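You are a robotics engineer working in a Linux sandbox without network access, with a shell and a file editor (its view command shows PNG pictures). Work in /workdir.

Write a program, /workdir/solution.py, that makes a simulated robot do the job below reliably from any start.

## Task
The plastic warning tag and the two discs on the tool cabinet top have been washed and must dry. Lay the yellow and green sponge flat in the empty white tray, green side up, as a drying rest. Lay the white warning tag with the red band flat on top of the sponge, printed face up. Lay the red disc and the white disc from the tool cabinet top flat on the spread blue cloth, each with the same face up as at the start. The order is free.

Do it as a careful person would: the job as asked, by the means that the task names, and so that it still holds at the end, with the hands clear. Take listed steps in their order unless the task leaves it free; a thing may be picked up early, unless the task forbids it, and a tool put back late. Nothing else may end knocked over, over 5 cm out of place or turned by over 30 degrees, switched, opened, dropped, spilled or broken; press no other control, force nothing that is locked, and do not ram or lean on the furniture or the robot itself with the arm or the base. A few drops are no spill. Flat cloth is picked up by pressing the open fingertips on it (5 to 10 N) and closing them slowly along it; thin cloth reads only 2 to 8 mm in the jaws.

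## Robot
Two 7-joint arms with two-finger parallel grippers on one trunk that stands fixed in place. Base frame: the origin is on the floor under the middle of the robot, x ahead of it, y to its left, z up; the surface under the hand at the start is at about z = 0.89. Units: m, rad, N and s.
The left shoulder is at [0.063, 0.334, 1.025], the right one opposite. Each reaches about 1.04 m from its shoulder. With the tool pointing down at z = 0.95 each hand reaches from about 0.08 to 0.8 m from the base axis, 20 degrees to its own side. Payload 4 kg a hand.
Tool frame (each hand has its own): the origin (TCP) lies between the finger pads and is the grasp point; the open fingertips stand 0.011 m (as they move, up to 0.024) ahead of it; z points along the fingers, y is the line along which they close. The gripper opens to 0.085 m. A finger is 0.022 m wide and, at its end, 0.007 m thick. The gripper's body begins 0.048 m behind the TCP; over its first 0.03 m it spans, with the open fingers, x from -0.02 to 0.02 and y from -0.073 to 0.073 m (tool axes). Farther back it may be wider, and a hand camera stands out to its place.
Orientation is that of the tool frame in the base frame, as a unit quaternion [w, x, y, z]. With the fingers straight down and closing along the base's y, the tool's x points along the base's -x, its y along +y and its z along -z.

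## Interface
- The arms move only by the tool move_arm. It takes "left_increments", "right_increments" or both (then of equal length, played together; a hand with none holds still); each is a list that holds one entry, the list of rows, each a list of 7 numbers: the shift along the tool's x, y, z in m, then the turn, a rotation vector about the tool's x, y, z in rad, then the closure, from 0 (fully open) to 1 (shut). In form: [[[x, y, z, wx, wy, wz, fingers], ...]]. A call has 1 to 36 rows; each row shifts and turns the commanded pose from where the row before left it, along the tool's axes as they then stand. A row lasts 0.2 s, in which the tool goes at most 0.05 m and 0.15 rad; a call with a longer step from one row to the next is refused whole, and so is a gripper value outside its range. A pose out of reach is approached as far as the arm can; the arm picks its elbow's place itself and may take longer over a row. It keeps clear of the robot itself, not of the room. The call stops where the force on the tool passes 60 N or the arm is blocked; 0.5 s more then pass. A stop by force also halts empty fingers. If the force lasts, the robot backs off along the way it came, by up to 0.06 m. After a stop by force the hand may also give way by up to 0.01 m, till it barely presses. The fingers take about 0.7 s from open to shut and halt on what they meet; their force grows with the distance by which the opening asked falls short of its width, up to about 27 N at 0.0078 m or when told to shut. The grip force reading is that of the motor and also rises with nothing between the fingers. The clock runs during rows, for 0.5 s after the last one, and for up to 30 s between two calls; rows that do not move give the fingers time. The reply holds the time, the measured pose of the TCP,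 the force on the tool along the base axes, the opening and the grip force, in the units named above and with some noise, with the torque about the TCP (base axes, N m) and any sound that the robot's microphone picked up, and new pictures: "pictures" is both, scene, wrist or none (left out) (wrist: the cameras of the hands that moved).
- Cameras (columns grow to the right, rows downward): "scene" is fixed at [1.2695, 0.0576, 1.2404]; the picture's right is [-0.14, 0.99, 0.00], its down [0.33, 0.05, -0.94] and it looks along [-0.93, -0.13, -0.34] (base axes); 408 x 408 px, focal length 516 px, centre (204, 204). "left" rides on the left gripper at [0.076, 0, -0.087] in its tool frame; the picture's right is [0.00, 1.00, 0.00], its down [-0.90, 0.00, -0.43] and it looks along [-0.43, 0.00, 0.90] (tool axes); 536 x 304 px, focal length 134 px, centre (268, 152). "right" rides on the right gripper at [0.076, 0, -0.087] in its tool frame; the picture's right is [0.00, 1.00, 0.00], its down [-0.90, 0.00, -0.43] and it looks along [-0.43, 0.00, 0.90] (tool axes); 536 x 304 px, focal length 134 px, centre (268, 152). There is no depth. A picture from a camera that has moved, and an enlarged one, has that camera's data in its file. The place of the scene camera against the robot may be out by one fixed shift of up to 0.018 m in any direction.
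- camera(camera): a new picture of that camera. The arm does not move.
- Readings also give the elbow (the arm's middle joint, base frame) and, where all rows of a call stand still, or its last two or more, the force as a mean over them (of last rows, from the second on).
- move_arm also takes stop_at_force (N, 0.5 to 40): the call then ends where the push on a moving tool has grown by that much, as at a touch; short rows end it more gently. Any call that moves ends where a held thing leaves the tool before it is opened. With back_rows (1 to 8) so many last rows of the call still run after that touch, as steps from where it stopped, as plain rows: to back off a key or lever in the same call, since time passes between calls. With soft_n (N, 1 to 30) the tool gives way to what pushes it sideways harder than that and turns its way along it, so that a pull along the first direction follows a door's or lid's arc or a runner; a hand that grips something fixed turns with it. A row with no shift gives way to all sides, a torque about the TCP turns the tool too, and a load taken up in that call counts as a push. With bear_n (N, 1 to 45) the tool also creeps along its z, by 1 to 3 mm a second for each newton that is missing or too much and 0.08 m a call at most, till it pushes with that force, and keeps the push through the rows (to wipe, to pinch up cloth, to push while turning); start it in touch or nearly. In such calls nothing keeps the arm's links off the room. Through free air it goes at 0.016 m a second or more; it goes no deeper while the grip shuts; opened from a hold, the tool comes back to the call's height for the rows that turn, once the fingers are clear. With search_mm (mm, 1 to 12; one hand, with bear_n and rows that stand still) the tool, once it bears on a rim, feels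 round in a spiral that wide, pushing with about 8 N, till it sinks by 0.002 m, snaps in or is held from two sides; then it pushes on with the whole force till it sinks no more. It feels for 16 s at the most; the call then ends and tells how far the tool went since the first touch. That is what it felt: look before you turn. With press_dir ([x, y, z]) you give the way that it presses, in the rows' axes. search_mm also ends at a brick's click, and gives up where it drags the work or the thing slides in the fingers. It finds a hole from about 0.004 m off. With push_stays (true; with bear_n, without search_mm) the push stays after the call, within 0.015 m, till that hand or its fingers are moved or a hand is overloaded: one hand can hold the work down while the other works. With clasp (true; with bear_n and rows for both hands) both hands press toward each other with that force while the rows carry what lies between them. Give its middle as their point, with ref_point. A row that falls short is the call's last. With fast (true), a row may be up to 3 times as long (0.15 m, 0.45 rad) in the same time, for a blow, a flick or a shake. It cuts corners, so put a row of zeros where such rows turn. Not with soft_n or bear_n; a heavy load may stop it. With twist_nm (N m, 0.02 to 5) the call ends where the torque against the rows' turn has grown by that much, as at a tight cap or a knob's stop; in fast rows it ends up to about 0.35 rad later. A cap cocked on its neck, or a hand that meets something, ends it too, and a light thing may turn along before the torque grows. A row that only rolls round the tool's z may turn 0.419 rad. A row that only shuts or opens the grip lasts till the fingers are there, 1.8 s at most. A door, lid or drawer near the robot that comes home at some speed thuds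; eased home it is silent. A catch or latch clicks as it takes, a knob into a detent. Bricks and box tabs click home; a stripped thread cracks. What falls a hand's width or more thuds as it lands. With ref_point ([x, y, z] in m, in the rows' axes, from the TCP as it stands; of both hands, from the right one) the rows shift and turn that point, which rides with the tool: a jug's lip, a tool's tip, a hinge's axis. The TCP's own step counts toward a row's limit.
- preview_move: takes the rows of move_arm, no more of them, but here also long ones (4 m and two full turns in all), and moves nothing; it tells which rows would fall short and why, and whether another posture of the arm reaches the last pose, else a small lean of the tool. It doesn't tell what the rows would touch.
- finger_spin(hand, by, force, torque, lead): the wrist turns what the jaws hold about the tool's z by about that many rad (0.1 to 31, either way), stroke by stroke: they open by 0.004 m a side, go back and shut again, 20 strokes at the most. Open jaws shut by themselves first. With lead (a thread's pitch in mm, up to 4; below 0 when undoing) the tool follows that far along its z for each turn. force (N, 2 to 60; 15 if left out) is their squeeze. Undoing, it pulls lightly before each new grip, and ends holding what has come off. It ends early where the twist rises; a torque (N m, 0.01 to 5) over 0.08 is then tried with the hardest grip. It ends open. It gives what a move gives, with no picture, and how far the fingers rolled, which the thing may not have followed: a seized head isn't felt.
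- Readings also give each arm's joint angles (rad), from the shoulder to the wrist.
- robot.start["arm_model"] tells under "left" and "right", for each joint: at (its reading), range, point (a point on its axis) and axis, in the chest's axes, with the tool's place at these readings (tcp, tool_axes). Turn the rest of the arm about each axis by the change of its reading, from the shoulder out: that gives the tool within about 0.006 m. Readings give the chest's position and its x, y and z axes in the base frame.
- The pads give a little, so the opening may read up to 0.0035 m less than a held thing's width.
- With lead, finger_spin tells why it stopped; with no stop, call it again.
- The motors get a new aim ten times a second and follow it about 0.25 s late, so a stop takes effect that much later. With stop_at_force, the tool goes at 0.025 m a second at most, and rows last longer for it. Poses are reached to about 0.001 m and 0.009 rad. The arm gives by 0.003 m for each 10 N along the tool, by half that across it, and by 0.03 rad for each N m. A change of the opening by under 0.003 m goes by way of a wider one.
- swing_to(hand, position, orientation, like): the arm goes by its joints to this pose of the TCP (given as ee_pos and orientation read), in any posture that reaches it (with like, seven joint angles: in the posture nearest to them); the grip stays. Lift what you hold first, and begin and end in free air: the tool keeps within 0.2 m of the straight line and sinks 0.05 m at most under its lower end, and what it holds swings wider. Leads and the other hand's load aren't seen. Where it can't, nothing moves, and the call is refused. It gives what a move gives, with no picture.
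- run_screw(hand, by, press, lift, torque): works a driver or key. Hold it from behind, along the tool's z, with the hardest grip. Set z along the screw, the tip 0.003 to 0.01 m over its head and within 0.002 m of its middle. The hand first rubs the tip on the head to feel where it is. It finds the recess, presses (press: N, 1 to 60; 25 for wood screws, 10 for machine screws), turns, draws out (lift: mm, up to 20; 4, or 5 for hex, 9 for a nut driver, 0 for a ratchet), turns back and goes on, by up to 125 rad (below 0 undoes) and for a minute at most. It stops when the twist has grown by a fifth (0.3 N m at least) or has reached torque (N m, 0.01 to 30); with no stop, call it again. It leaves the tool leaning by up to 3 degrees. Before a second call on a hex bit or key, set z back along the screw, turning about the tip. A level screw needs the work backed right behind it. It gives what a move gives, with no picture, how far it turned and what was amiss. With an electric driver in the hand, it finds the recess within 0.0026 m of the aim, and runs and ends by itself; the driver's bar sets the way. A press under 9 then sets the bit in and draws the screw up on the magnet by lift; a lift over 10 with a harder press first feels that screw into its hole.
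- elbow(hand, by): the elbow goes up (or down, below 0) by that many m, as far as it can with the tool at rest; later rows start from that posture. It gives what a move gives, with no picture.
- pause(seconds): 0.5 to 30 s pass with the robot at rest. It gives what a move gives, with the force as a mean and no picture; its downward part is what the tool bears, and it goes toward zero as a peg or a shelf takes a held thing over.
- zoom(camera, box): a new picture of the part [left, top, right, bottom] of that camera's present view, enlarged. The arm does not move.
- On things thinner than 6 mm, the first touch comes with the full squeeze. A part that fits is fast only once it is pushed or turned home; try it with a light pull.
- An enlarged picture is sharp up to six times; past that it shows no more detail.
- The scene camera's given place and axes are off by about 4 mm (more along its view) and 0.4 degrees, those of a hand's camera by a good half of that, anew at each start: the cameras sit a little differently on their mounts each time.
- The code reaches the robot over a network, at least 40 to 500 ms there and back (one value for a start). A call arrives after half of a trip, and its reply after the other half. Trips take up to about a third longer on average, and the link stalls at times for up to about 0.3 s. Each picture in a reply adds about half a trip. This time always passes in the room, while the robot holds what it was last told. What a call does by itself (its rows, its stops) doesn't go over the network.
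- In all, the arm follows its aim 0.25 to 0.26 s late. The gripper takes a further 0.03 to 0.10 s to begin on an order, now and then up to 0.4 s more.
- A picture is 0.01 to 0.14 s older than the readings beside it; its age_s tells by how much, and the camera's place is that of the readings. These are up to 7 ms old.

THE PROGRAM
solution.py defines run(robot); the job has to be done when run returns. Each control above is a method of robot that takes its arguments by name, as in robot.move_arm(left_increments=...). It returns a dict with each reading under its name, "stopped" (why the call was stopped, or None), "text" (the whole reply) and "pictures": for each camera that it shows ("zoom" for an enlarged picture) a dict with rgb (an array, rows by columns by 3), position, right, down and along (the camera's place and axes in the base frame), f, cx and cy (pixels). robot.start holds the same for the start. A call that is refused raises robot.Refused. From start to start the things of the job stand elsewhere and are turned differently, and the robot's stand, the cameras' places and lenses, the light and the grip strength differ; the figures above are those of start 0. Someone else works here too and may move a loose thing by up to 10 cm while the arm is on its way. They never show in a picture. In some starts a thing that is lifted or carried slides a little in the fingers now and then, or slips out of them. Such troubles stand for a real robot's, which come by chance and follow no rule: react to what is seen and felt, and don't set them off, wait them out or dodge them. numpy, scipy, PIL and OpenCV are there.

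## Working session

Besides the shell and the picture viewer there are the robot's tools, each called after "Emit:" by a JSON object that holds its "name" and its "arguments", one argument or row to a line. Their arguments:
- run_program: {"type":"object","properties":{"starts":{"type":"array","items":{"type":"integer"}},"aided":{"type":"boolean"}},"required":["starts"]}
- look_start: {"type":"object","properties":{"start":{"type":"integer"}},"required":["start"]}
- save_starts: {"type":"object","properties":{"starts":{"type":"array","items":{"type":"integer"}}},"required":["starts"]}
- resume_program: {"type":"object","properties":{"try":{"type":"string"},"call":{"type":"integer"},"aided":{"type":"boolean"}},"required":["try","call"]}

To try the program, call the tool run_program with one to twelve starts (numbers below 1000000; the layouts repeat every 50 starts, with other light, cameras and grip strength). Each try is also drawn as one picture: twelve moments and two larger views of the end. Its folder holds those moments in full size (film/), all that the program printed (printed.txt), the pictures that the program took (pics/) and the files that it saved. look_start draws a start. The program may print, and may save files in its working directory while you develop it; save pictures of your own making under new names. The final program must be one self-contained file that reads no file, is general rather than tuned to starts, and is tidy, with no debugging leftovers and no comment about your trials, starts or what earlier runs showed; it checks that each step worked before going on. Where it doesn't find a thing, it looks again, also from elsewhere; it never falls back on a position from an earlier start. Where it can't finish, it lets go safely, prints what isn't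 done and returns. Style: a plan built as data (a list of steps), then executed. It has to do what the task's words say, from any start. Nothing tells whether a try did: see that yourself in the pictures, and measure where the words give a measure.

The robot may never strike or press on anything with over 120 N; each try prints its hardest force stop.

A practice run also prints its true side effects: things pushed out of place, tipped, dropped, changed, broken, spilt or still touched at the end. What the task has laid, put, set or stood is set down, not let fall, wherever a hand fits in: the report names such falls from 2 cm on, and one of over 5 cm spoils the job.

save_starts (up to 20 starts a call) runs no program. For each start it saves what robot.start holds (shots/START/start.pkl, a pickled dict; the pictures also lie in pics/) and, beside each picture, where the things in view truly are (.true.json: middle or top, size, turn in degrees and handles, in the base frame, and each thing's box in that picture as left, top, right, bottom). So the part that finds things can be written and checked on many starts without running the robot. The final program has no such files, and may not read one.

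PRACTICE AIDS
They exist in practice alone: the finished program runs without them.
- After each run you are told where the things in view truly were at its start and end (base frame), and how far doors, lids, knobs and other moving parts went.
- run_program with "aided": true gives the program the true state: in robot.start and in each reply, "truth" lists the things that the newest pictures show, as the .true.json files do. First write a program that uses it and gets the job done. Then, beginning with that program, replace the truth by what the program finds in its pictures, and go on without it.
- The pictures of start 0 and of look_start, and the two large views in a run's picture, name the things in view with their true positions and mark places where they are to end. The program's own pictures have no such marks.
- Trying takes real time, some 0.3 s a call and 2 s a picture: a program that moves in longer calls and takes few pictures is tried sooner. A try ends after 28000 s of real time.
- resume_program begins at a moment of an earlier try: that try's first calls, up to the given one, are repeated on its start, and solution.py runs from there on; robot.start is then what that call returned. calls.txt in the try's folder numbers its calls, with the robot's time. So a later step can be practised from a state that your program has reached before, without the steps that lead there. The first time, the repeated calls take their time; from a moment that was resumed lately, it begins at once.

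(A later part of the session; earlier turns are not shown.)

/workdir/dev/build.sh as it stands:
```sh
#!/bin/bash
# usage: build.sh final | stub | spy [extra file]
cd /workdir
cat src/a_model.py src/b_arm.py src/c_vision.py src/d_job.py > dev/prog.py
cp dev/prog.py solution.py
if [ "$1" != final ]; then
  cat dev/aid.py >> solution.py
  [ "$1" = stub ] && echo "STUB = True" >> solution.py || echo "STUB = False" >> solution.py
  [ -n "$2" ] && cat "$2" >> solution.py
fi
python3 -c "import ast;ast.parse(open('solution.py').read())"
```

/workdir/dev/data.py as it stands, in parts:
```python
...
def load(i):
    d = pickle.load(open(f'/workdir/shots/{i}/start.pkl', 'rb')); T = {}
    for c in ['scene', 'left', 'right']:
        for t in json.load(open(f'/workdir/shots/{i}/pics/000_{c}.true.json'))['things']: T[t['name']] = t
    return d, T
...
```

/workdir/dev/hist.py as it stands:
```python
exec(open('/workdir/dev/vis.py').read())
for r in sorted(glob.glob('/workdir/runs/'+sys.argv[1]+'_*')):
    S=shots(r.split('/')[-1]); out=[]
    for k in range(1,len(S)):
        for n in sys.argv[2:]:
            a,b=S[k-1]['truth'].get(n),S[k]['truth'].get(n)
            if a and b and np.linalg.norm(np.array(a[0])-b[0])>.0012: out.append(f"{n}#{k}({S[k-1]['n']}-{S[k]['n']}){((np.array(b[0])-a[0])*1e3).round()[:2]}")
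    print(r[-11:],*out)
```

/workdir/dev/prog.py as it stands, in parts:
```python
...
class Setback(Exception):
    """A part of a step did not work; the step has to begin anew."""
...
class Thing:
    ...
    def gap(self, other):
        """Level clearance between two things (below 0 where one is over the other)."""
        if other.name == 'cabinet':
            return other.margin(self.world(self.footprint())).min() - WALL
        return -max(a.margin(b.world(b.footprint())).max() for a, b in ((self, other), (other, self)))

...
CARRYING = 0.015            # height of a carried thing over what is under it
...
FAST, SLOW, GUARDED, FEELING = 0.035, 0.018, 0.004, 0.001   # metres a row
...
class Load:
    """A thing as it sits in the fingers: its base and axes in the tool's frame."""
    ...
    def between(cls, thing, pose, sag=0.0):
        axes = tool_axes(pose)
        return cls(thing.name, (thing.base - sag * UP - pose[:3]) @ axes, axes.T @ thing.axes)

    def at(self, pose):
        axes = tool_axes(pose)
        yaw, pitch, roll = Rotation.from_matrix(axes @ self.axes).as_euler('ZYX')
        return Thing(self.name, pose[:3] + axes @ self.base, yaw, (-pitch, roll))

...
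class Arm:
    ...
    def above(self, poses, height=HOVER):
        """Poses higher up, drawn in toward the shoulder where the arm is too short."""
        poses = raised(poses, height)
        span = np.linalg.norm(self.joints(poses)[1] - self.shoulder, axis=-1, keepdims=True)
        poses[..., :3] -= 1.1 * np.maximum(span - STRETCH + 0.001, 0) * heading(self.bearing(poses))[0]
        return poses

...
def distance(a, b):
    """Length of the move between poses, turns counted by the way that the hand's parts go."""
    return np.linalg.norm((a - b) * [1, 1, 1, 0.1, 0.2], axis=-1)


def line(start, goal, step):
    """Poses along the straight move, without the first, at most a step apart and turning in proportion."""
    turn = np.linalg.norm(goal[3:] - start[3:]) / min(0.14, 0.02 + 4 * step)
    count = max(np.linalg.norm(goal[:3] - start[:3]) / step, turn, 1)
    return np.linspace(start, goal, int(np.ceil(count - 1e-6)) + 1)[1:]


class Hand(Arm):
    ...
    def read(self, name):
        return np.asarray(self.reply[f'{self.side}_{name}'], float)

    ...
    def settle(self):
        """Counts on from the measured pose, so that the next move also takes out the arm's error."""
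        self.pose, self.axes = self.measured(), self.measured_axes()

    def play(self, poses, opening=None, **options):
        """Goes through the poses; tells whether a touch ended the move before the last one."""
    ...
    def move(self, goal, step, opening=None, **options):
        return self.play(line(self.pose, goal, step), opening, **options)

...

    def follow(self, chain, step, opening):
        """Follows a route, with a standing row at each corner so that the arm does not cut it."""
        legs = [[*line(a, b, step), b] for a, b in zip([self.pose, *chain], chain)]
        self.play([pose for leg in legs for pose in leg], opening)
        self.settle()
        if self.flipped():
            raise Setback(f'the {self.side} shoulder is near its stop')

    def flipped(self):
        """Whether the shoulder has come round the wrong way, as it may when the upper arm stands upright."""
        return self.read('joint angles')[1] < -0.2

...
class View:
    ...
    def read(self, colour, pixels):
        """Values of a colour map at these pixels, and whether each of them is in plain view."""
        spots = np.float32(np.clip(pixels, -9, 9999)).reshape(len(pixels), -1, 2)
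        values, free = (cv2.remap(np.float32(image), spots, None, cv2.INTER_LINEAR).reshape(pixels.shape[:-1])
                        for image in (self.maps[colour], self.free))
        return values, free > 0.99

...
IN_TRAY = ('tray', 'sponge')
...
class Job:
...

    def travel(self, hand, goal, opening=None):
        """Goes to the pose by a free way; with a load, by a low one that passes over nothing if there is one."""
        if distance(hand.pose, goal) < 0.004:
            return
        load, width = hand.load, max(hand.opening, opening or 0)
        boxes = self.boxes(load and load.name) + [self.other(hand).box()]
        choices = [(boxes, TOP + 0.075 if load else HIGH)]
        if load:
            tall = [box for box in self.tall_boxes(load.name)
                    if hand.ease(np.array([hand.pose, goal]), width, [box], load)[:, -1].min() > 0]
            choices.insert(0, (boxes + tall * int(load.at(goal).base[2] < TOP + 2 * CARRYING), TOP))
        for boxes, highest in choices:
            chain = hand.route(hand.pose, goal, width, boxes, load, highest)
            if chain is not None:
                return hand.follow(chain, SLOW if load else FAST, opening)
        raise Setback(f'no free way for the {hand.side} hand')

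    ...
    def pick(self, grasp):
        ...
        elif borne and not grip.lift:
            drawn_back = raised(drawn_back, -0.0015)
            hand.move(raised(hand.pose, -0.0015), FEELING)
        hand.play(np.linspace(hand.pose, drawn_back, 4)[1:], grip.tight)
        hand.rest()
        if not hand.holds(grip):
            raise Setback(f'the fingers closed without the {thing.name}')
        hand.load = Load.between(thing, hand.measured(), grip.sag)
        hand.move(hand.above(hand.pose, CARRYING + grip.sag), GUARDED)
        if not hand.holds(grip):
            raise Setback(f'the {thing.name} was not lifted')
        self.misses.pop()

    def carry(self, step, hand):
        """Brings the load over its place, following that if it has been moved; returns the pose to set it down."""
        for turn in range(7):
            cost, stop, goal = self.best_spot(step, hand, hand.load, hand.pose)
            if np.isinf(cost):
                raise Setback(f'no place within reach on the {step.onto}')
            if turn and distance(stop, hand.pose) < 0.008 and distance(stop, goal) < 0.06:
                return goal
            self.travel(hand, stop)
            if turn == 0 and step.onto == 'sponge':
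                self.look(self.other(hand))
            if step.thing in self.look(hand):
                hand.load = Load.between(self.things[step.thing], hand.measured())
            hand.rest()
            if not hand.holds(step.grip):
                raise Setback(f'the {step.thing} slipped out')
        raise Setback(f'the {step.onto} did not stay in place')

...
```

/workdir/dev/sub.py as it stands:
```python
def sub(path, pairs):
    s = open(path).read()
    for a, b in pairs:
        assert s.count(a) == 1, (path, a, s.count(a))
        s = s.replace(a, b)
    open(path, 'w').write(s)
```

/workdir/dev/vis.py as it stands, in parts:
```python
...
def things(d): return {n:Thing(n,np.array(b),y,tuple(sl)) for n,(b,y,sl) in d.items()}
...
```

Emit:
{"name": "resume_program", "arguments": {
  "try": "041_start5008",
  "call": 66,
  "aided": true
}}

```text
start 5008: the program ran to its end; ended at 125 s after 24 calls; force stops 0; side effects: sponge is still touched; sponge doesn't lie flat; picture: runs/044_start5008/film.png
truly, at the start (base frame, m): sponge middle [0.518, 0.284, 0.907]; white stock tray top [0.41, -0.03, 0.893], turned 90.0 degrees; warning tag middle [0.696, 0.096, 0.891], turned 90.0 degrees; red disc middle [0.6, 0.045, 0.892], turned 159.0 degrees; microfibre cloth middle [0.624, -0.218, 0.893]; white disc middle [0.756, -0.046, 0.892], turned 94.0 degrees; spray bottle trigger middle [0.369, 0.269, 1.07], turned to -0.0 degrees (shut 0.0, open 20.0); spray bottle middle [0.38, 0.24, 1.002], turned -70.0 degrees; stock tray middle [0.41, -0.03, 0.905], turned 90.0 degrees; top tool cabinet drawer middle [0.653, -0.03, 0.776], slid to 0.0 (shut 0.0, open 0.415)
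truly, at the end (base frame, m): sponge middle [0.515, 0.285, 0.948]; white stock tray top [0.41, -0.03, 0.893], turned 90.0 degrees; warning tag middle [0.696, 0.096, 0.891], turned 90.0 degrees; red disc middle [0.666, -0.222, 0.898], turned 157.0 degrees; microfibre cloth middle [0.624, -0.218, 0.893]; white disc middle [0.662, -0.152, 0.898], turned 94.0 degrees; spray bottle middle [0.38, 0.24, 1.002], turned -70.0 degrees; spray bottle trigger middle [0.369, 0.269, 1.07], turned to -0.0 degrees (shut 0.0, open 20.0); stock tray middle [0.41, -0.03, 0.905], turned 90.0 degrees; top tool cabinet drawer middle [0.653, -0.03, 0.776], slid to 0.0 (shut 0.0, open 0.415); main switch middle [0.522, -0.695, 0.946], turned to 90.0 degrees (shut 0.0, open 90.0)
truly, parts that move: spray bottle trigger turns from 0 (shut) to 20 (open) degrees: -0 at the start, -0 to -0 on the way, -0 at the end; top tool cabinet drawer slides from 0 (shut) to 415 (open) mm: 0 at the start, 0 to 0 on the way, 0 at the end; main switch turns from 0 (shut) to 90 (open) degrees: 90 at the start, 90 to 90 on the way, 90 at the end
lifted [0.515  0.2858 0.9389] 0.0498 4.0 [0.7, 2.2, -2.0] [0.516, 0.286, 0.917] [[0.478, 0.246, 0.911], [0.539, 0.237, 0.909], [0.551, 0.328, 0.923], [0.493, 0.336, 0.919]] 0.938
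0 [0.5148 0.2841 0.9462] 0.0498 4.9 [-0.1, -0.1, -0.1] [0.515, 0.284, 0.925] [[0.478, 0.244, 0.918], [0.539, 0.236, 0.916], [0.549, 0.326, 0.933], [0.491, 0.334, 0.93]] 0.946
1 [0.5149 0.2845 0.9516] 0.0498 4.3 [0.4, 0.1, -0.3] [0.515, 0.285, 0.93] [[0.478, 0.245, 0.924], [0.539, 0.236, 0.921], [0.549, 0.327, 0.939], [0.491, 0.335, 0.936]] 0.951
2 [0.5153 0.2852 0.958 ] 0.0498 3.6 [0.7, 0.9, -0.7] [0.515, 0.286, 0.937] [[0.478, 0.246, 0.93], [0.539, 0.237, 0.927], [0.55, 0.328, 0.945], [0.491, 0.335, 0.943]] 0.958
3 [0.5146 0.2847 0.9641] 0.0498 4.4 [-0.3, 0.6, -0.8] [0.514, 0.285, 0.943] [[0.478, 0.245, 0.936], [0.539, 0.236, 0.934], [0.549, 0.327, 0.951], [0.49, 0.335, 0.949]] 0.964
4 [0.5154 0.2845 0.9694] 0.0498 4.6 [0.0, 0.5, -0.3] [0.515, 0.285, 0.948] [[0.478, 0.245, 0.942], [0.539, 0.236, 0.939], [0.55, 0.327, 0.957], [0.491, 0.335, 0.954]] 0.969
```

```bash
cd /workdir; python3 - <<'E'
exec(open('dev/sub.py').read())
sub('src/b_arm.py',[('''    def follow(self, chain, step, opening):
        """Follows a route, with a standing row at each corner so that the arm does not cut it."""
        legs = [[*line(a, b, step), b] for a, b in zip([self.pose, *chain], chain)]
        self.play([pose for leg in legs for pose in leg], opening)
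        self.settle()
        if self.flipped():
            raise Setback(f'the {self.side} shoulder is near its stop')
''','''    def follow(self, chain, step, opening, **options):
        """Follows a route, with a standing row at each corner so that the arm does not cut it."""
        legs = [[*line(a, b, step), b] for a, b in zip([self.pose, *chain], chain)]
        touched = self.play([pose for leg in legs for pose in leg], opening, **options)
        self.settle()
        if self.flipped():
            raise Setback(f'the {self.side} shoulder is near its stop')
        return touched
''')])
sub('src/d_job.py',[('''    def travel(self, hand, goal, opening=None):
        """Goes to the pose by a free way; with a load, by a low one that passes over nothing if there is one."""
        if distance(hand.pose, goal) < 0.004:
            return
''','''    def travel(self, hand, goal, opening=None, **options):
        """Goes to the pose by a free way; tells whether a touch ended the move.

        With a load, it takes a low way that passes over nothing, if there is one.
        """
        if distance(hand.pose, goal) < 0.004:
            return False
'''),
("return hand.follow(chain, SLOW if load else FAST, opening)","return hand.follow(chain, SLOW if load else FAST, opening, **options)"),
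('''        hand.move(hand.above(hand.pose, CARRYING + grip.sag), GUARDED)
''','''        # A thing that lies against the cabinet's rim may cling to it until it is well above.
        at_rim = 'cabinet' in self.things and thing.gap(self.things['cabinet']) < 0.002
        hand.move(hand.above(hand.pose, CARRYING * (1 + at_rim) + grip.sag), GUARDED)
'''),
('''            if turn and distance(stop, hand.pose) < 0.008 and distance(stop, goal) < 0.06:
                return goal
            self.travel(hand, stop)
''','''            last_leg = distance(stop, goal) < 0.06
            if turn and last_leg and distance(stop, hand.pose) < 0.008:
                return goal
            guard = {'stop_at_force': 0.5} if last_leg and step.onto in IN_TRAY else {}
            if self.travel(hand, stop, **guard):
                # It has met the tray or the sponge, so it hangs lower than was thought.
                hand.load = Load.between(hand.load.at(hand.pose), hand.pose, sag=0.008)
''')])
E
echo "CLEARANCE = -0.004" > dev/low.py; dev/build.sh spy dev/low.py; awk 'length>120' dev/prog.py
```

```text
(no output)
```

Emit:
{"name": "run_program", "arguments": {
  "starts": [6003,6032],
  "aided": true
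}}

```text
start 6003: the program ran to its end; ended at 1028 s after 339 calls; force stops 0; side effects: cloth was pushed out of place; picture: runs/045_start6003/film.png
truly, at the start (base frame, m): sponge middle [0.571, 0.084, 0.906]; white stock tray top [0.41, -0.03, 0.893], turned 90.0 degrees; warning tag middle [0.654, 0.209, 0.891], turned -13.0 degrees; red disc middle [0.582, -0.039, 0.892], turned 113.0 degrees; microfibre cloth middle [0.623, -0.218, 0.893]; white disc middle [0.712, 0.006, 0.892], turned 161.0 degrees; spray bottle trigger middle [0.37, 0.269, 1.07], turned to -0.0 degrees (shut 0.0, open 20.0); spray bottle middle [0.38, 0.24, 1.002], turned -70.0 degrees; stock tray middle [0.41, -0.03, 0.905], turned 90.0 degrees
truly, at the end (base frame, m): sponge middle [0.414, -0.029, 0.91]; white stock tray top [0.41, -0.03, 0.893], turned 90.0 degrees; warning tag middle [0.416, -0.027, 0.927], turned -91.0 degrees; red disc middle [0.634, -0.247, 0.898], turned 86.0 degrees; microfibre cloth middle [0.623, -0.278, 0.897]; white disc middle [0.663, -0.307, 0.898], turned 154.0 degrees; spray bottle middle [0.38, 0.24, 1.002], turned -70.0 degrees; stock tray middle [0.41, -0.03, 0.905], turned 90.0 degrees; emergency stop button middle [0.565, -0.622, 0.969], slid to 0.0 (shut 0.0, open 0.008)
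truly, parts that move: spray bottle trigger turns from 0 (shut) to 20 (open) degrees: -0 at the start, -0 to -0 on the way, -0 at the end; top tool cabinet drawer slides from 0 (shut) to 415 (open) mm: 0 at the start, 0 to 0 on the way, 0 at the end; emergency stop button slides from 0 (shut) to 8 (open) mm: 0 at the start, 0 to 0 on the way, 0 at the end; main switch turns from 0 (shut) to 90 (open) degrees: 90 at the start, 90 to 90 on the way, 90 at the end
setback: the fingers closed without the white disc
setback: the fingers closed without the white disc
setback: the fingers closed without the white disc
setback: not found: cloth
setback: not found: cloth
setback: not found: cloth
setback: not found: cloth
setback: not found: cloth
setback: not found: cloth
setback: not found: cloth
setback: not found: cloth
NOT done: the red disc flat on the cloth
NOT done: the white disc flat on the cloth
done: the sponge flat in the tray, green side up
done: the tag flat on the sponge, printed face up

start 6032: the program ran to its end; ended at 835 s after 280 calls; force stops 0; side effects: none; picture: runs/045_start6032/film.png
truly, at the start (base frame, m): sponge middle [0.626, -0.187, 0.906]; white stock tray top [0.79, 0.03, 0.893], turned -90.0 degrees; warning tag middle [0.506, -0.214, 0.891], turned -28.0 degrees; red disc middle [0.595, -0.061, 0.892], turned -91.0 degrees; microfibre cloth middle [0.577, 0.218, 0.893]; white disc middle [0.445, 0.016, 0.892], turned -179.0 degrees; top tool cabinet drawer middle [0.547, 0.03, 0.776], slid to 0.0 (shut 0.0, open 0.415); stock tray middle [0.79, 0.03, 0.905], turned -90.0 degrees
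truly, at the end (base frame, m): sponge middle [0.785, -0.02, 0.91]; warning tag middle [0.782, -0.021, 0.927], turned -87.0 degrees; red disc middle [0.542, 0.223, 0.898], turned -99.0 degrees; microfibre cloth middle [0.552, 0.262, 0.897]; white disc middle [0.537, 0.149, 0.892], turned 179.0 degrees; spray bottle trigger middle [0.83, -0.269, 1.07], turned to -0.0 degrees (shut 0.0, open 20.0)
truly, parts that move: top tool cabinet drawer slides from 0 (shut) to 415 (open) mm: 0 at the start, 0 to 0 on the way, 0 at the end; spray bottle trigger turns from 0 (shut) to 20 (open) degrees: -0 at the start, -0 to -0 on the way, -0 at the end; parts scale tare button slides from 0 (shut) to 2 (open) mm: -0 at the start, -0 to -0 on the way, -0 at the end; second tool cabinet drawer slides from 0 (shut) to 415 (open) mm: 0 at the start, 0 to 0 on the way, 0 at the end
setback: not found: cloth
setback: not found: cloth
setback: not found: cloth
setback: not found: cloth
setback: not found: cloth
setback: not found: cloth
setback: not found: cloth
setback: not found: cloth
setback: not found: cloth
setback: not found: cloth
NOT done: the red disc flat on the cloth
NOT done: the white disc flat on the cloth
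done: the sponge flat in the tray, green side up
done: the tag flat on the sponge, printed face up
```

```bash
cd /workdir; for s in 6003 6032; do echo == $s; grep -E "travel<carry|feel_down<put" runs/045_start$s/log.txt | sed 's/ el \[[^]]*\]//; s/ q7 [-0-9.]*//; s/ e \[[^]]*\] roll [-0-9]*//' | cut -c1-150 | tail -n 14; done; python3 dev/hist.py 045 tray sponge
```

```text
== 6003
 24 t= 61.2 travel<carry       r n=12 [ 0.655 -0.221  0.916  1.525  0.01 ] F [-0.4  1.4  4.4] w 0.0397 g 29.3  
 29 t= 68.4 feel_down<put      r n=20 [ 0.66  -0.218  0.917  1.537  0.004] F [-0.8 -0.4  1.5] w 0.0397 g 29.2 stopped in row 7 (right hand): the force
 44 t=100.5 travel<carry       r n=11 [ 0.663 -0.15   0.916  3.368 -0.252] F [ 0.8 -0.9  0.1] w 0.0401 g 30.7  
 49 t=109.3 feel_down<put      r n=20 [ 0.664 -0.149  0.915  3.357 -0.242] F [ 0.6 -0.4  1. ] w 0.0401 g 30.8 stopped in row 12 (right hand): the forc
 64 t=140.3 travel<carry       l n= 8 [ 0.554 -0.035  0.944  3.134 -0.004] F [-0.2  0.7 -0.7] w 0.0491 g 4.8  
 67 t=160.4 travel<carry       l n=14 [ 0.413 -0.034  0.953  3.134 -0.006] F [0.1 0.  0.5] w 0.0491 g 4.8  
 72 t=169.0 feel_down<put      l n=20 [ 0.414 -0.029  0.929  3.132 -0.006] F [0.2 0.7 1.7] w 0.0491 g 5.1 stopped in row 12 (left hand): the force on 
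 87 t=199.5 travel<carry       l n=16 [ 0.558 -0.027  0.926  3.131 -0.299] F [ 0.1  0.8 -0.7] w 0.0595 g 19.6  
 91 t=208.3 travel<carry       l n=11 [ 0.522 -0.028  0.942  3.131 -0.299] F [ 0.5 -0.2 -1. ] w 0.0595 g 20.0 stopped in row 5 (left hand): the force 
 94 t=220.7 travel<carry       l n= 9 [ 0.557 -0.031  0.935  3.131 -0.299] F [0.1 0.9 0. ] w 0.0595 g 20.0  
 97 t=235.7 travel<carry       l n=14 [ 0.417 -0.028  0.951  3.13  -0.293] F [ 0.   0.1 -0.4] w 0.0595 g 19.5  
102 t=248.4 feel_down<put      l n=36 [ 0.418 -0.027  0.948  3.13  -0.293] F [-0.3  0.6  0.2] w 0.0595 g 19.5 stopped in row 33 (left hand): the force
184 t=467.2 travel<carry       r n=19 [ 0.669 -0.304  0.916  4.561 -0.01 ] F [1.3 1.8 5.2] w 0.0399 g 28.5  
189 t=474.4 feel_down<put      r n=20 [ 0.665 -0.306  0.917  4.559  0.002] F [0.3 0.8 0.2] w 0.0399 g 28.7 stopped in row 6 (right hand): the force on
== 6032
 24 t= 59.4 travel<carry       l n=15 [ 0.543  0.218  0.917  3.111 -0.144] F [ 0.5 -2.   8. ] w 0.04 g 24.9  
 29 t= 64.3 feel_down<put      l n=12 [ 0.542  0.22   0.917  3.11  -0.124] F [ 0.3 -0.4  1.2] w 0.04 g 25.3 stopped in row 3 (left hand): the force on
 44 t= 90.2 travel<carry       l n=11 [ 0.544  0.149  0.913  3.11  -0.008] F [ 0.7 -0.2  0.9] w 0.0401 g 24.0  
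 49 t= 97.5 feel_down<put      l n=20 [ 0.54   0.149  0.913  3.1   -0.004] F [-0.5 -0.5  0.8] w 0.0401 g 24.0 stopped in row 13 (left hand): the force
 64 t=126.5 travel<carry       r n=19 [ 0.639 -0.021  0.947  3.144 -0.44 ] F [-0.6 -0.6  0.1] w 0.0488 g 4.0  
 67 t=146.2 travel<carry       r n=13 [ 0.777 -0.018  0.954  3.145 -0.433] F [ 0.9 -0.5  0.5] w 0.0488 g 3.6  
 72 t=153.8 feel_down<put      r n=20 [ 0.777 -0.021  0.931  3.143 -0.433] F [0.5 0.7 1.7] w 0.0488 g 4.9 stopped in row 14 (right hand): the force on
 88 t=181.7 travel<carry       r n=14 [ 0.637 -0.025  0.928  3.165 -0.356] F [ 0.3 -0.2 -0.1] w 0.0594 g 15.6  
 92 t=193.9 travel<carry       r n=12 [ 0.736 -0.02   0.948  3.111 -0.354] F [ 0.3 -0.5  0.5] w 0.0594 g 14.6 stopped in row 9 (right hand): the force
 95 t=198.8 travel<carry       r n= 4 [ 0.785 -0.019  0.952  3.203 -0.35 ] F [ 0.2  0.3 -0.4] w 0.0594 g 15.1  
100 t=209.2 feel_down<put      r n=36 [ 0.783 -0.021  0.948  3.203 -0.358] F [ 0.3 -0.3  1.9] w 0.0594 g 15.7 stopped in row 29 (right hand): the forc
5_start6003 sponge#12(58-65)[ -20. -119.] sponge#13(65-68)[-140.    1.] sponge#14(68-76)[2. 6.] sponge#22(98-106)[ 1. -1.]
5_start6032 sponge#13(58-65)[ 18. 166.] sponge#14(65-68)[138.   3.] sponge#15(68-76)[-1. -4.] tray#20(90-93)[3. 1.] sponge#20(90-93)[4. 2.]
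```

```bash
cd /workdir; dev/build.sh spy
```

```text
(no output)
```

Emit:
{"name": "run_program", "arguments": {
  "starts": [5008,6008,6058,6108,6027,6021],
  "aided": true
}}

```text
start 5008: the program ran to its end; ended at 192 s after 107 calls; force stops 0; side effects: none; picture: runs/046_start5008/film.png
truly, at the start (base frame, m): sponge middle [0.518, 0.284, 0.907]; white stock tray top [0.41, -0.03, 0.893], turned 90.0 degrees; warning tag middle [0.696, 0.096, 0.891], turned 90.0 degrees; red disc middle [0.6, 0.045, 0.892], turned 159.0 degrees; microfibre cloth middle [0.624, -0.218, 0.893]; white disc middle [0.756, -0.046, 0.892], turned 94.0 degrees; spray bottle trigger middle [0.369, 0.269, 1.07], turned to -0.0 degrees (shut 0.0, open 20.0); spray bottle middle [0.38, 0.24, 1.002], turned -70.0 degrees; stock tray middle [0.41, -0.03, 0.905], turned 90.0 degrees; top tool cabinet drawer middle [0.653, -0.03, 0.776], slid to 0.0 (shut 0.0, open 0.415)
truly, at the end (base frame, m): sponge middle [0.408, -0.025, 0.91]; white stock tray top [0.41, -0.03, 0.893], turned 90.0 degrees; warning tag middle [0.407, -0.026, 0.927], turned 89.0 degrees; red disc middle [0.665, -0.222, 0.898], turned 157.0 degrees; microfibre cloth middle [0.624, -0.218, 0.893]; white disc middle [0.662, -0.152, 0.898], turned 94.0 degrees; spray bottle trigger middle [0.369, 0.269, 1.07], turned to -0.0 degrees (shut 0.0, open 20.0); spray bottle middle [0.38, 0.24, 1.002], turned -70.0 degrees; stock tray middle [0.41, -0.03, 0.905], turned 90.0 degrees
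truly, parts that move: spray bottle trigger turns from 0 (shut) to 20 (open) degrees: -0 at the start, -0 to -0 on the way, -0 at the end; top tool cabinet drawer slides from 0 (shut) to 415 (open) mm: 0 at the start, 0 to 0 on the way, 0 at the end; main switch turns from 0 (shut) to 90 (open) degrees: 90 at the start, 90 to 90 on the way, 90 at the end
done: the red disc flat on the cloth
done: the white disc flat on the cloth
done: the sponge flat in the tray, green side up
done: the tag flat on the sponge, printed face up

start 6008: the program ran to its end; ended at 246 s after 109 calls; force stops 0; side effects: none; picture: runs/046_start6008/film.png
truly, at the start (base frame, m): sponge middle [0.518, 0.284, 0.907]; white stock tray top [0.41, -0.03, 0.893], turned 90.0 degrees; warning tag middle [0.696, 0.096, 0.891], turned 90.0 degrees; red disc middle [0.6, 0.045, 0.892], turned 159.0 degrees; microfibre cloth middle [0.624, -0.218, 0.893]; white disc middle [0.756, -0.046, 0.892], turned 94.0 degrees; spray bottle trigger middle [0.369, 0.269, 1.07], turned to -0.0 degrees (shut 0.0, open 20.0); spray bottle middle [0.38, 0.24, 1.002], turned -70.0 degrees; stock tray middle [0.41, -0.03, 0.905], turned 90.0 degrees
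truly, at the end (base frame, m): sponge middle [0.405, -0.029, 0.91]; white stock tray top [0.41, -0.03, 0.893], turned 90.0 degrees; warning tag middle [0.408, -0.027, 0.927], turned 90.0 degrees; red disc middle [0.66, -0.219, 0.898], turned 158.0 degrees; microfibre cloth middle [0.624, -0.218, 0.893]; white disc middle [0.662, -0.154, 0.898], turned 94.0 degrees; spray bottle middle [0.38, 0.24, 1.002], turned -70.0 degrees; stock tray middle [0.41, -0.03, 0.905], turned 90.0 degrees
truly, parts that move: spray bottle trigger turns from 0 (shut) to 20 (open) degrees: -0 at the start, -0 to -0 on the way, -0 at the end; top tool cabinet drawer slides from 0 (shut) to 415 (open) mm: 0 at the start, 0 to 0 on the way, 0 at the end; parts scale tare button slides from 0 (shut) to 2 (open) mm: -0 at the start, -0 to -0 on the way, -0 at the end; main switch turns from 0 (shut) to 90 (open) degrees: 90 at the start, 90 to 90 on the way, 90 at the end
done: the red disc flat on the cloth
done: the white disc flat on the cloth
done: the sponge flat in the tray, green side up
done: the tag flat on the sponge, printed face up

start 6058: the program ran to its end; ended at 237 s after 108 calls; force stops 0; side effects: none; picture: runs/046_start6058/film.png
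truly, at the start (base frame, m): sponge middle [0.518, 0.284, 0.907]; white stock tray top [0.41, -0.03, 0.893], turned 90.0 degrees; warning tag middle [0.696, 0.096, 0.891], turned 90.0 degrees; red disc middle [0.6, 0.045, 0.892], turned 159.0 degrees; microfibre cloth middle [0.623, -0.218, 0.893]; white disc middle [0.756, -0.046, 0.892], turned 94.0 degrees; spray bottle trigger middle [0.37, 0.269, 1.07], turned to -0.0 degrees (shut 0.0, open 20.0); spray bottle middle [0.38, 0.24, 1.002], turned -70.0 degrees; stock tray middle [0.41, -0.03, 0.905], turned 90.0 degrees
truly, at the end (base frame, m): sponge middle [0.408, -0.03, 0.91]; white stock tray top [0.41, -0.03, 0.893], turned 90.0 degrees; warning tag middle [0.408, -0.03, 0.927], turned 90.0 degrees; red disc middle [0.658, -0.219, 0.898], turned 157.0 degrees; microfibre cloth middle [0.623, -0.218, 0.893]; white disc middle [0.66, -0.152, 0.898], turned 93.0 degrees; spray bottle middle [0.38, 0.24, 1.002], turned -70.0 degrees; stock tray middle [0.41, -0.03, 0.905], turned 90.0 degrees
truly, parts that move: spray bottle trigger turns from 0 (shut) to 20 (open) degrees: -0 at the start, -0 to -0 on the way, -0 at the end; top tool cabinet drawer slides from 0 (shut) to 415 (open) mm: 0 at the start, 0 to 0 on the way, 0 at the end; second tool cabinet drawer slides from 0 (shut) to 415 (open) mm: 0 at the start, 0 to 0 on the way, 0 at the end; emergency stop button slides from 0 (shut) to 8 (open) mm: 0 at the start, 0 to 0 on the way, 0 at the end; main switch turns from 0 (shut) to 90 (open) degrees: 90 at the start, 90 to 90 on the way, 90 at the end
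done: the red disc flat on the cloth
done: the white disc flat on the cloth
done: the sponge flat in the tray, green side up
done: the tag flat on the sponge, printed face up

start 6108: the program ran to its end; ended at 187 s after 111 calls; force stops 0; side effects: none; picture: runs/046_start6108/film.png
truly, at the start (base frame, m): sponge middle [0.518, 0.284, 0.907]; white stock tray top [0.41, -0.03, 0.893], turned 90.0 degrees; warning tag middle [0.696, 0.096, 0.891], turned 90.0 degrees; red disc middle [0.6, 0.045, 0.892], turned 159.0 degrees; microfibre cloth middle [0.624, -0.218, 0.893]; white disc middle [0.756, -0.046, 0.892], turned 94.0 degrees; spray bottle trigger middle [0.369, 0.269, 1.07], turned to -0.0 degrees (shut 0.0, open 20.0); spray bottle middle [0.38, 0.24, 1.002], turned -70.0 degrees; stock tray middle [0.41, -0.03, 0.905], turned 90.0 degrees; top tool cabinet drawer middle [0.653, -0.03, 0.776], slid to 0.0 (shut 0.0, open 0.415)
truly, at the end (base frame, m): sponge middle [0.409, -0.032, 0.91]; white stock tray top [0.411, -0.031, 0.893], turned 90.0 degrees; warning tag middle [0.411, -0.032, 0.927], turned 89.0 degrees; red disc middle [0.666, -0.223, 0.898], turned 157.0 degrees; microfibre cloth middle [0.624, -0.218, 0.893]; white disc middle [0.661, -0.151, 0.898], turned 93.0 degrees; spray bottle trigger middle [0.369, 0.269, 1.07], turned to -0.0 degrees (shut 0.0, open 20.0); spray bottle middle [0.38, 0.24, 1.002], turned -70.0 degrees; stock tray middle [0.411, -0.031, 0.905], turned 90.0 degrees
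truly, parts that move: spray bottle trigger turns from 0 (shut) to 20 (open) degrees: -0 at the start, -0 to -0 on the way, -0 at the end; top tool cabinet drawer slides from 0 (shut) to 415 (open) mm: 0 at the start, 0 to 0 on the way, 0 at the end; emergency stop button slides from 0 (shut) to 8 (open) mm: 0 at the start, 0 to 0 on the way, 0 at the end; main switch turns from 0 (shut) to 90 (open) degrees: 90 at the start, 90 to 90 on the way, 90 at the end
done: the red disc flat on the cloth
done: the white disc flat on the cloth
done: the sponge flat in the tray, green side up
done: the tag flat on the sponge, printed face up

start 6027: the program ran to its end; ended at 217 s after 107 calls; force stops 0; side effects: none; picture: runs/046_start6027/film.png
truly, at the start (base frame, m): sponge middle [0.571, 0.268, 0.906]; white stock tray top [0.41, -0.03, 0.893], turned 90.0 degrees; warning tag middle [0.71, 0.15, 0.891], turned -109.0 degrees; red disc middle [0.592, 0.018, 0.892], turned -35.0 degrees; microfibre cloth middle [0.624, -0.218, 0.893]; white disc middle [0.718, -0.026, 0.892], turned -167.0 degrees; spray bottle trigger middle [0.369, 0.269, 1.07], turned to -0.0 degrees (shut 0.0, open 20.0); spray bottle middle [0.38, 0.24, 1.002], turned -70.0 degrees; stock tray middle [0.41, -0.03, 0.905], turned 90.0 degrees
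truly, at the end (base frame, m): sponge middle [0.412, -0.031, 0.91]; white stock tray top [0.41, -0.03, 0.893], turned 90.0 degrees; warning tag middle [0.413, -0.03, 0.927], turned -90.0 degrees; red disc middle [0.655, -0.22, 0.898], turned -36.0 degrees; microfibre cloth middle [0.624, -0.218, 0.893]; white disc middle [0.662, -0.152, 0.898], turned -169.0 degrees; spray bottle trigger middle [0.369, 0.269, 1.07], turned to -0.0 degrees (shut 0.0, open 20.0); spray bottle middle [0.38, 0.24, 1.002], turned -70.0 degrees; stock tray middle [0.41, -0.03, 0.905], turned 90.0 degrees
truly, parts that move: spray bottle trigger turns from 0 (shut) to 20 (open) degrees: -0 at the start, -0 to -0 on the way, -0 at the end; top tool cabinet drawer slides from 0 (shut) to 415 (open) mm: 0 at the start, 0 to 0 on the way, 0 at the end; second tool cabinet drawer slides from 0 (shut) to 415 (open) mm: 0 at the start, 0 to 0 on the way, 0 at the end; emergency stop button slides from 0 (shut) to 8 (open) mm: 0 at the start, 0 to 0 on the way, 0 at the end; main switch turns from 0 (shut) to 90 (open) degrees: 90 at the start, 90 to 90 on the way, 90 at the end
done: the red disc flat on the cloth
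done: the white disc flat on the cloth
done: the sponge flat in the tray, green side up
done: the tag flat on the sponge, printed face up

start 6021: the program ran to its end; ended at 226 s after 109 calls; force stops 0; side effects: none; picture: runs/046_start6021/film.png
truly, at the start (base frame, m): sponge middle [0.557, 0.318, 0.906]; white stock tray top [0.41, 0.02, 0.893], turned 90.0 degrees; warning tag middle [0.664, 0.222, 0.891], turned -14.0 degrees; red disc middle [0.611, 0.022, 0.892], turned -71.0 degrees; microfibre cloth middle [0.623, -0.168, 0.893]; white disc middle [0.698, 0.072, 0.892], turned 24.0 degrees; spray bottle trigger middle [0.37, 0.319, 1.07], turned to -0.0 degrees (shut 0.0, open 20.0); spray bottle middle [0.38, 0.29, 1.002], turned -70.0 degrees; stock tray middle [0.41, 0.02, 0.905], turned 90.0 degrees
truly, at the end (base frame, m): sponge middle [0.413, 0.021, 0.91]; white stock tray top [0.41, 0.02, 0.893], turned 90.0 degrees; warning tag middle [0.414, 0.021, 0.927], turned -90.0 degrees; red disc middle [0.656, -0.169, 0.898], turned -72.0 degrees; microfibre cloth middle [0.623, -0.168, 0.893]; white disc middle [0.661, -0.102, 0.898], turned -38.0 degrees; spray bottle trigger middle [0.37, 0.319, 1.07], turned to -0.0 degrees (shut 0.0, open 20.0); spray bottle middle [0.38, 0.29, 1.002], turned -70.0 degrees; stock tray middle [0.41, 0.02, 0.905], turned 90.0 degrees
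truly, parts that move: spray bottle trigger turns from 0 (shut) to 20 (open) degrees: -0 at the start, -0 to -0 on the way, -0 at the end; emergency stop button slides from 0 (shut) to 8 (open) mm: 0 at the start, 0 to 0 on the way, 0 at the end; top tool cabinet drawer slides from 0 (shut) to 415 (open) mm: 0 at the start, 0 to 0 on the way, 0 at the end; main switch turns from 0 (shut) to 90 (open) degrees: 90 at the start, 90 to 90 on the way, 90 at the end; lamp switch turns from 0 (shut) to 90 (open) degrees: 0 at the start, 0 to 0 on the way, 0 at the end
done: the red disc flat on the cloth
done: the white disc flat on the cloth
done: the sponge flat in the tray, green side up
done: the tag flat on the sponge, printed face up
```

```bash
cd /workdir; for s in 5008 6008 6058 6108 6027; do echo == $s; grep -A12 -E " pick  +. n= [0-9]+ .* w 0.0(49|50)" runs/046_start$s/log.txt | grep -E "pick|travel<carry|look|feel" | sed 's/ el \[[^]]*\]//; s/ q7 [-0-9.]*//; s/ e \[[^]]*\] roll [-0-9]*//' | cut -c1-130 | sed -n 3,9p; done; python3 dev/hist.py 046 tray
```

```text
== 5008
 67 t=123.4 travel<carry       l n=21 [ 0.553 -0.031  0.943  3.126 -0.004] F [0.1 0.3 0.2] w 0.0497 g 3.9  
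 68 look#13 x1 0.2s  red[ 0  2 -1]-0 spo[-1  0  0]2 tag[-2  4  0]-0 whi[-2  4 -1]-0
 70 t=132.5 travel<carry       l n=12 [ 0.412 -0.028  0.97   3.126 -0.004] F [-0.6  0.3 -0.6] w 0.0497 g 4.5  
 71 look#14 x1 0.2s  tra[-2  5  0]0
 75 t=140.1 feel_down<put      l n=20 [ 0.406 -0.025  0.931  3.134 -0.   ] F [ 1.2 -0.4  1.3] w 0.0505 g 5.0 stopped in row 11 (le
== 6008
 69 t=157.5 travel<carry       l n=21 [ 0.55  -0.029  0.942  3.14  -0.   ] F [ 0.   0.8 -0.4] w 0.0493 g 4.2  
 70 look#14 x1 0.3s  red[-4  4 -1]-0 spo[ 1 -6  0]0 tag[-4 -5  0]-0 whi[-4  2 -1]-0
 72 t=168.1 travel<carry       l n=12 [ 0.409 -0.023  0.969  3.14   0.   ] F [-0.1 -0.3 -0.7] w 0.0493 g 4.2  
 73 look#15 x1 0.2s  spo[ 0 -1  1]0 tra[-2  0  0]0
 77 t=178.1 feel_down<put      l n=20 [ 0.405 -0.029  0.93   3.14   0.   ] F [0.  0.  1.1] w 0.0493 g 5.4 stopped in row 12 (left 
== 6058
 68 t=157.6 travel<carry       l n=21 [ 0.548 -0.034  0.942  3.13   0.002] F [ 0.6 -0.1 -0.9] w 0.0499 g 4.5  
 69 look#13 x1 0.3s  red[ 3 -5 -1]-0 spo[ 3 -4 -1]1 tag[ 1 -1  0]-0 whi[ 2 -1 -1]-0
 71 t=167.8 travel<carry       l n=12 [ 0.407 -0.03   0.967  3.138 -0.008] F [ 0.2 -0.4  0.5] w 0.0499 g 4.8  
 72 look#14 x1 0.1s  spo[ 2 -1 -1]0 tra[ 2 -2  0]-0
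 76 t=176.7 feel_down<put      l n=20 [ 0.41  -0.03   0.928  3.138 -0.002] F [ 0.3 -0.5  0.7] w 0.0503 g 5.4 stopped in row 12 (le
== 6108
 67 t=116.8 travel<carry       l n=21 [ 0.551 -0.027  0.939  3.164  0.   ] F [ 1.2 -0.6 -1.4] w 0.0489 g 5.2  
 68 look#13 x1 0.2s  red[ 1 -3 -1]-0 spo[ 2 -7 -1]1 tag[ 1 -2  0]-0 whi[ 1 -3 -1]-0
 70 t=125.9 travel<carry       l n=12 [ 0.411 -0.021  0.966  3.152 -0.002] F [-0.3  0.1  0.1] w 0.0489 g 5.0  
 71 look#14 x1 0.1s  spo[ 1 -2 -1]1 tra[ 1 -2  0]-0
 73 t=128.5 travel<carry       l n= 2 [ 0.412 -0.029  0.969  3.144  0.006] F [-1.6 -0.1  0.3] w 0.0489 g 4.7  
 74 look#15 x1 0.1s  spo[ 1 -2 -2]1 tra[ 1 -2  0]0
== 6027
 64 t=133.1 travel<carry       l n=18 [ 0.551 -0.029  0.945  3.146 -0.01 ] F [ 0.  -0.2  0.2] w 0.0496 g 4.7  
 65 look#12 x1 0.1s  red[-2 -1 -1]-0 spo[-1 -4 -2]-0 whi[-2  0 -1]-0
 67 t=142.9 travel<carry       l n=12 [ 0.409 -0.021  0.97   3.15  -0.012] F [ 0.7 -0.9  0.5] w 0.0496 g 4.6  
 68 look#13 x1 0.1s  spo[-2  0 -1]0 tra[-1  0  0]-0
 70 t=146.4 travel<carry       l n= 2 [ 0.41  -0.031  0.967  3.14   0.   ] F [-0.3 -0.4 -0.5] w 0.0496 g 4.5  
 71 look#14 x1 0.1s  spo[-2 -1 -2]-0 tra[-1  0  0]-0
 75 t=155.4 feel_down<put      l n=20 [ 0.412 -0.03   0.928  3.14  -0.012] F [0.4 0.8 0.8] w 0.05 g 5.1 stopped in row 13 (left ha
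6_start5008
6_start6008
6_start6021
6_start6027
6_start6058
6_start6108 tray#22(99-107)[ 1. -1.]
```

```bash
cd /workdir; dev/build.sh final; cp solution.py dev/solution_047.py; rm -rf dev/src_047; cp -r src dev/src_047; wc -l solution.py
```

```text
1321 solution.py
```

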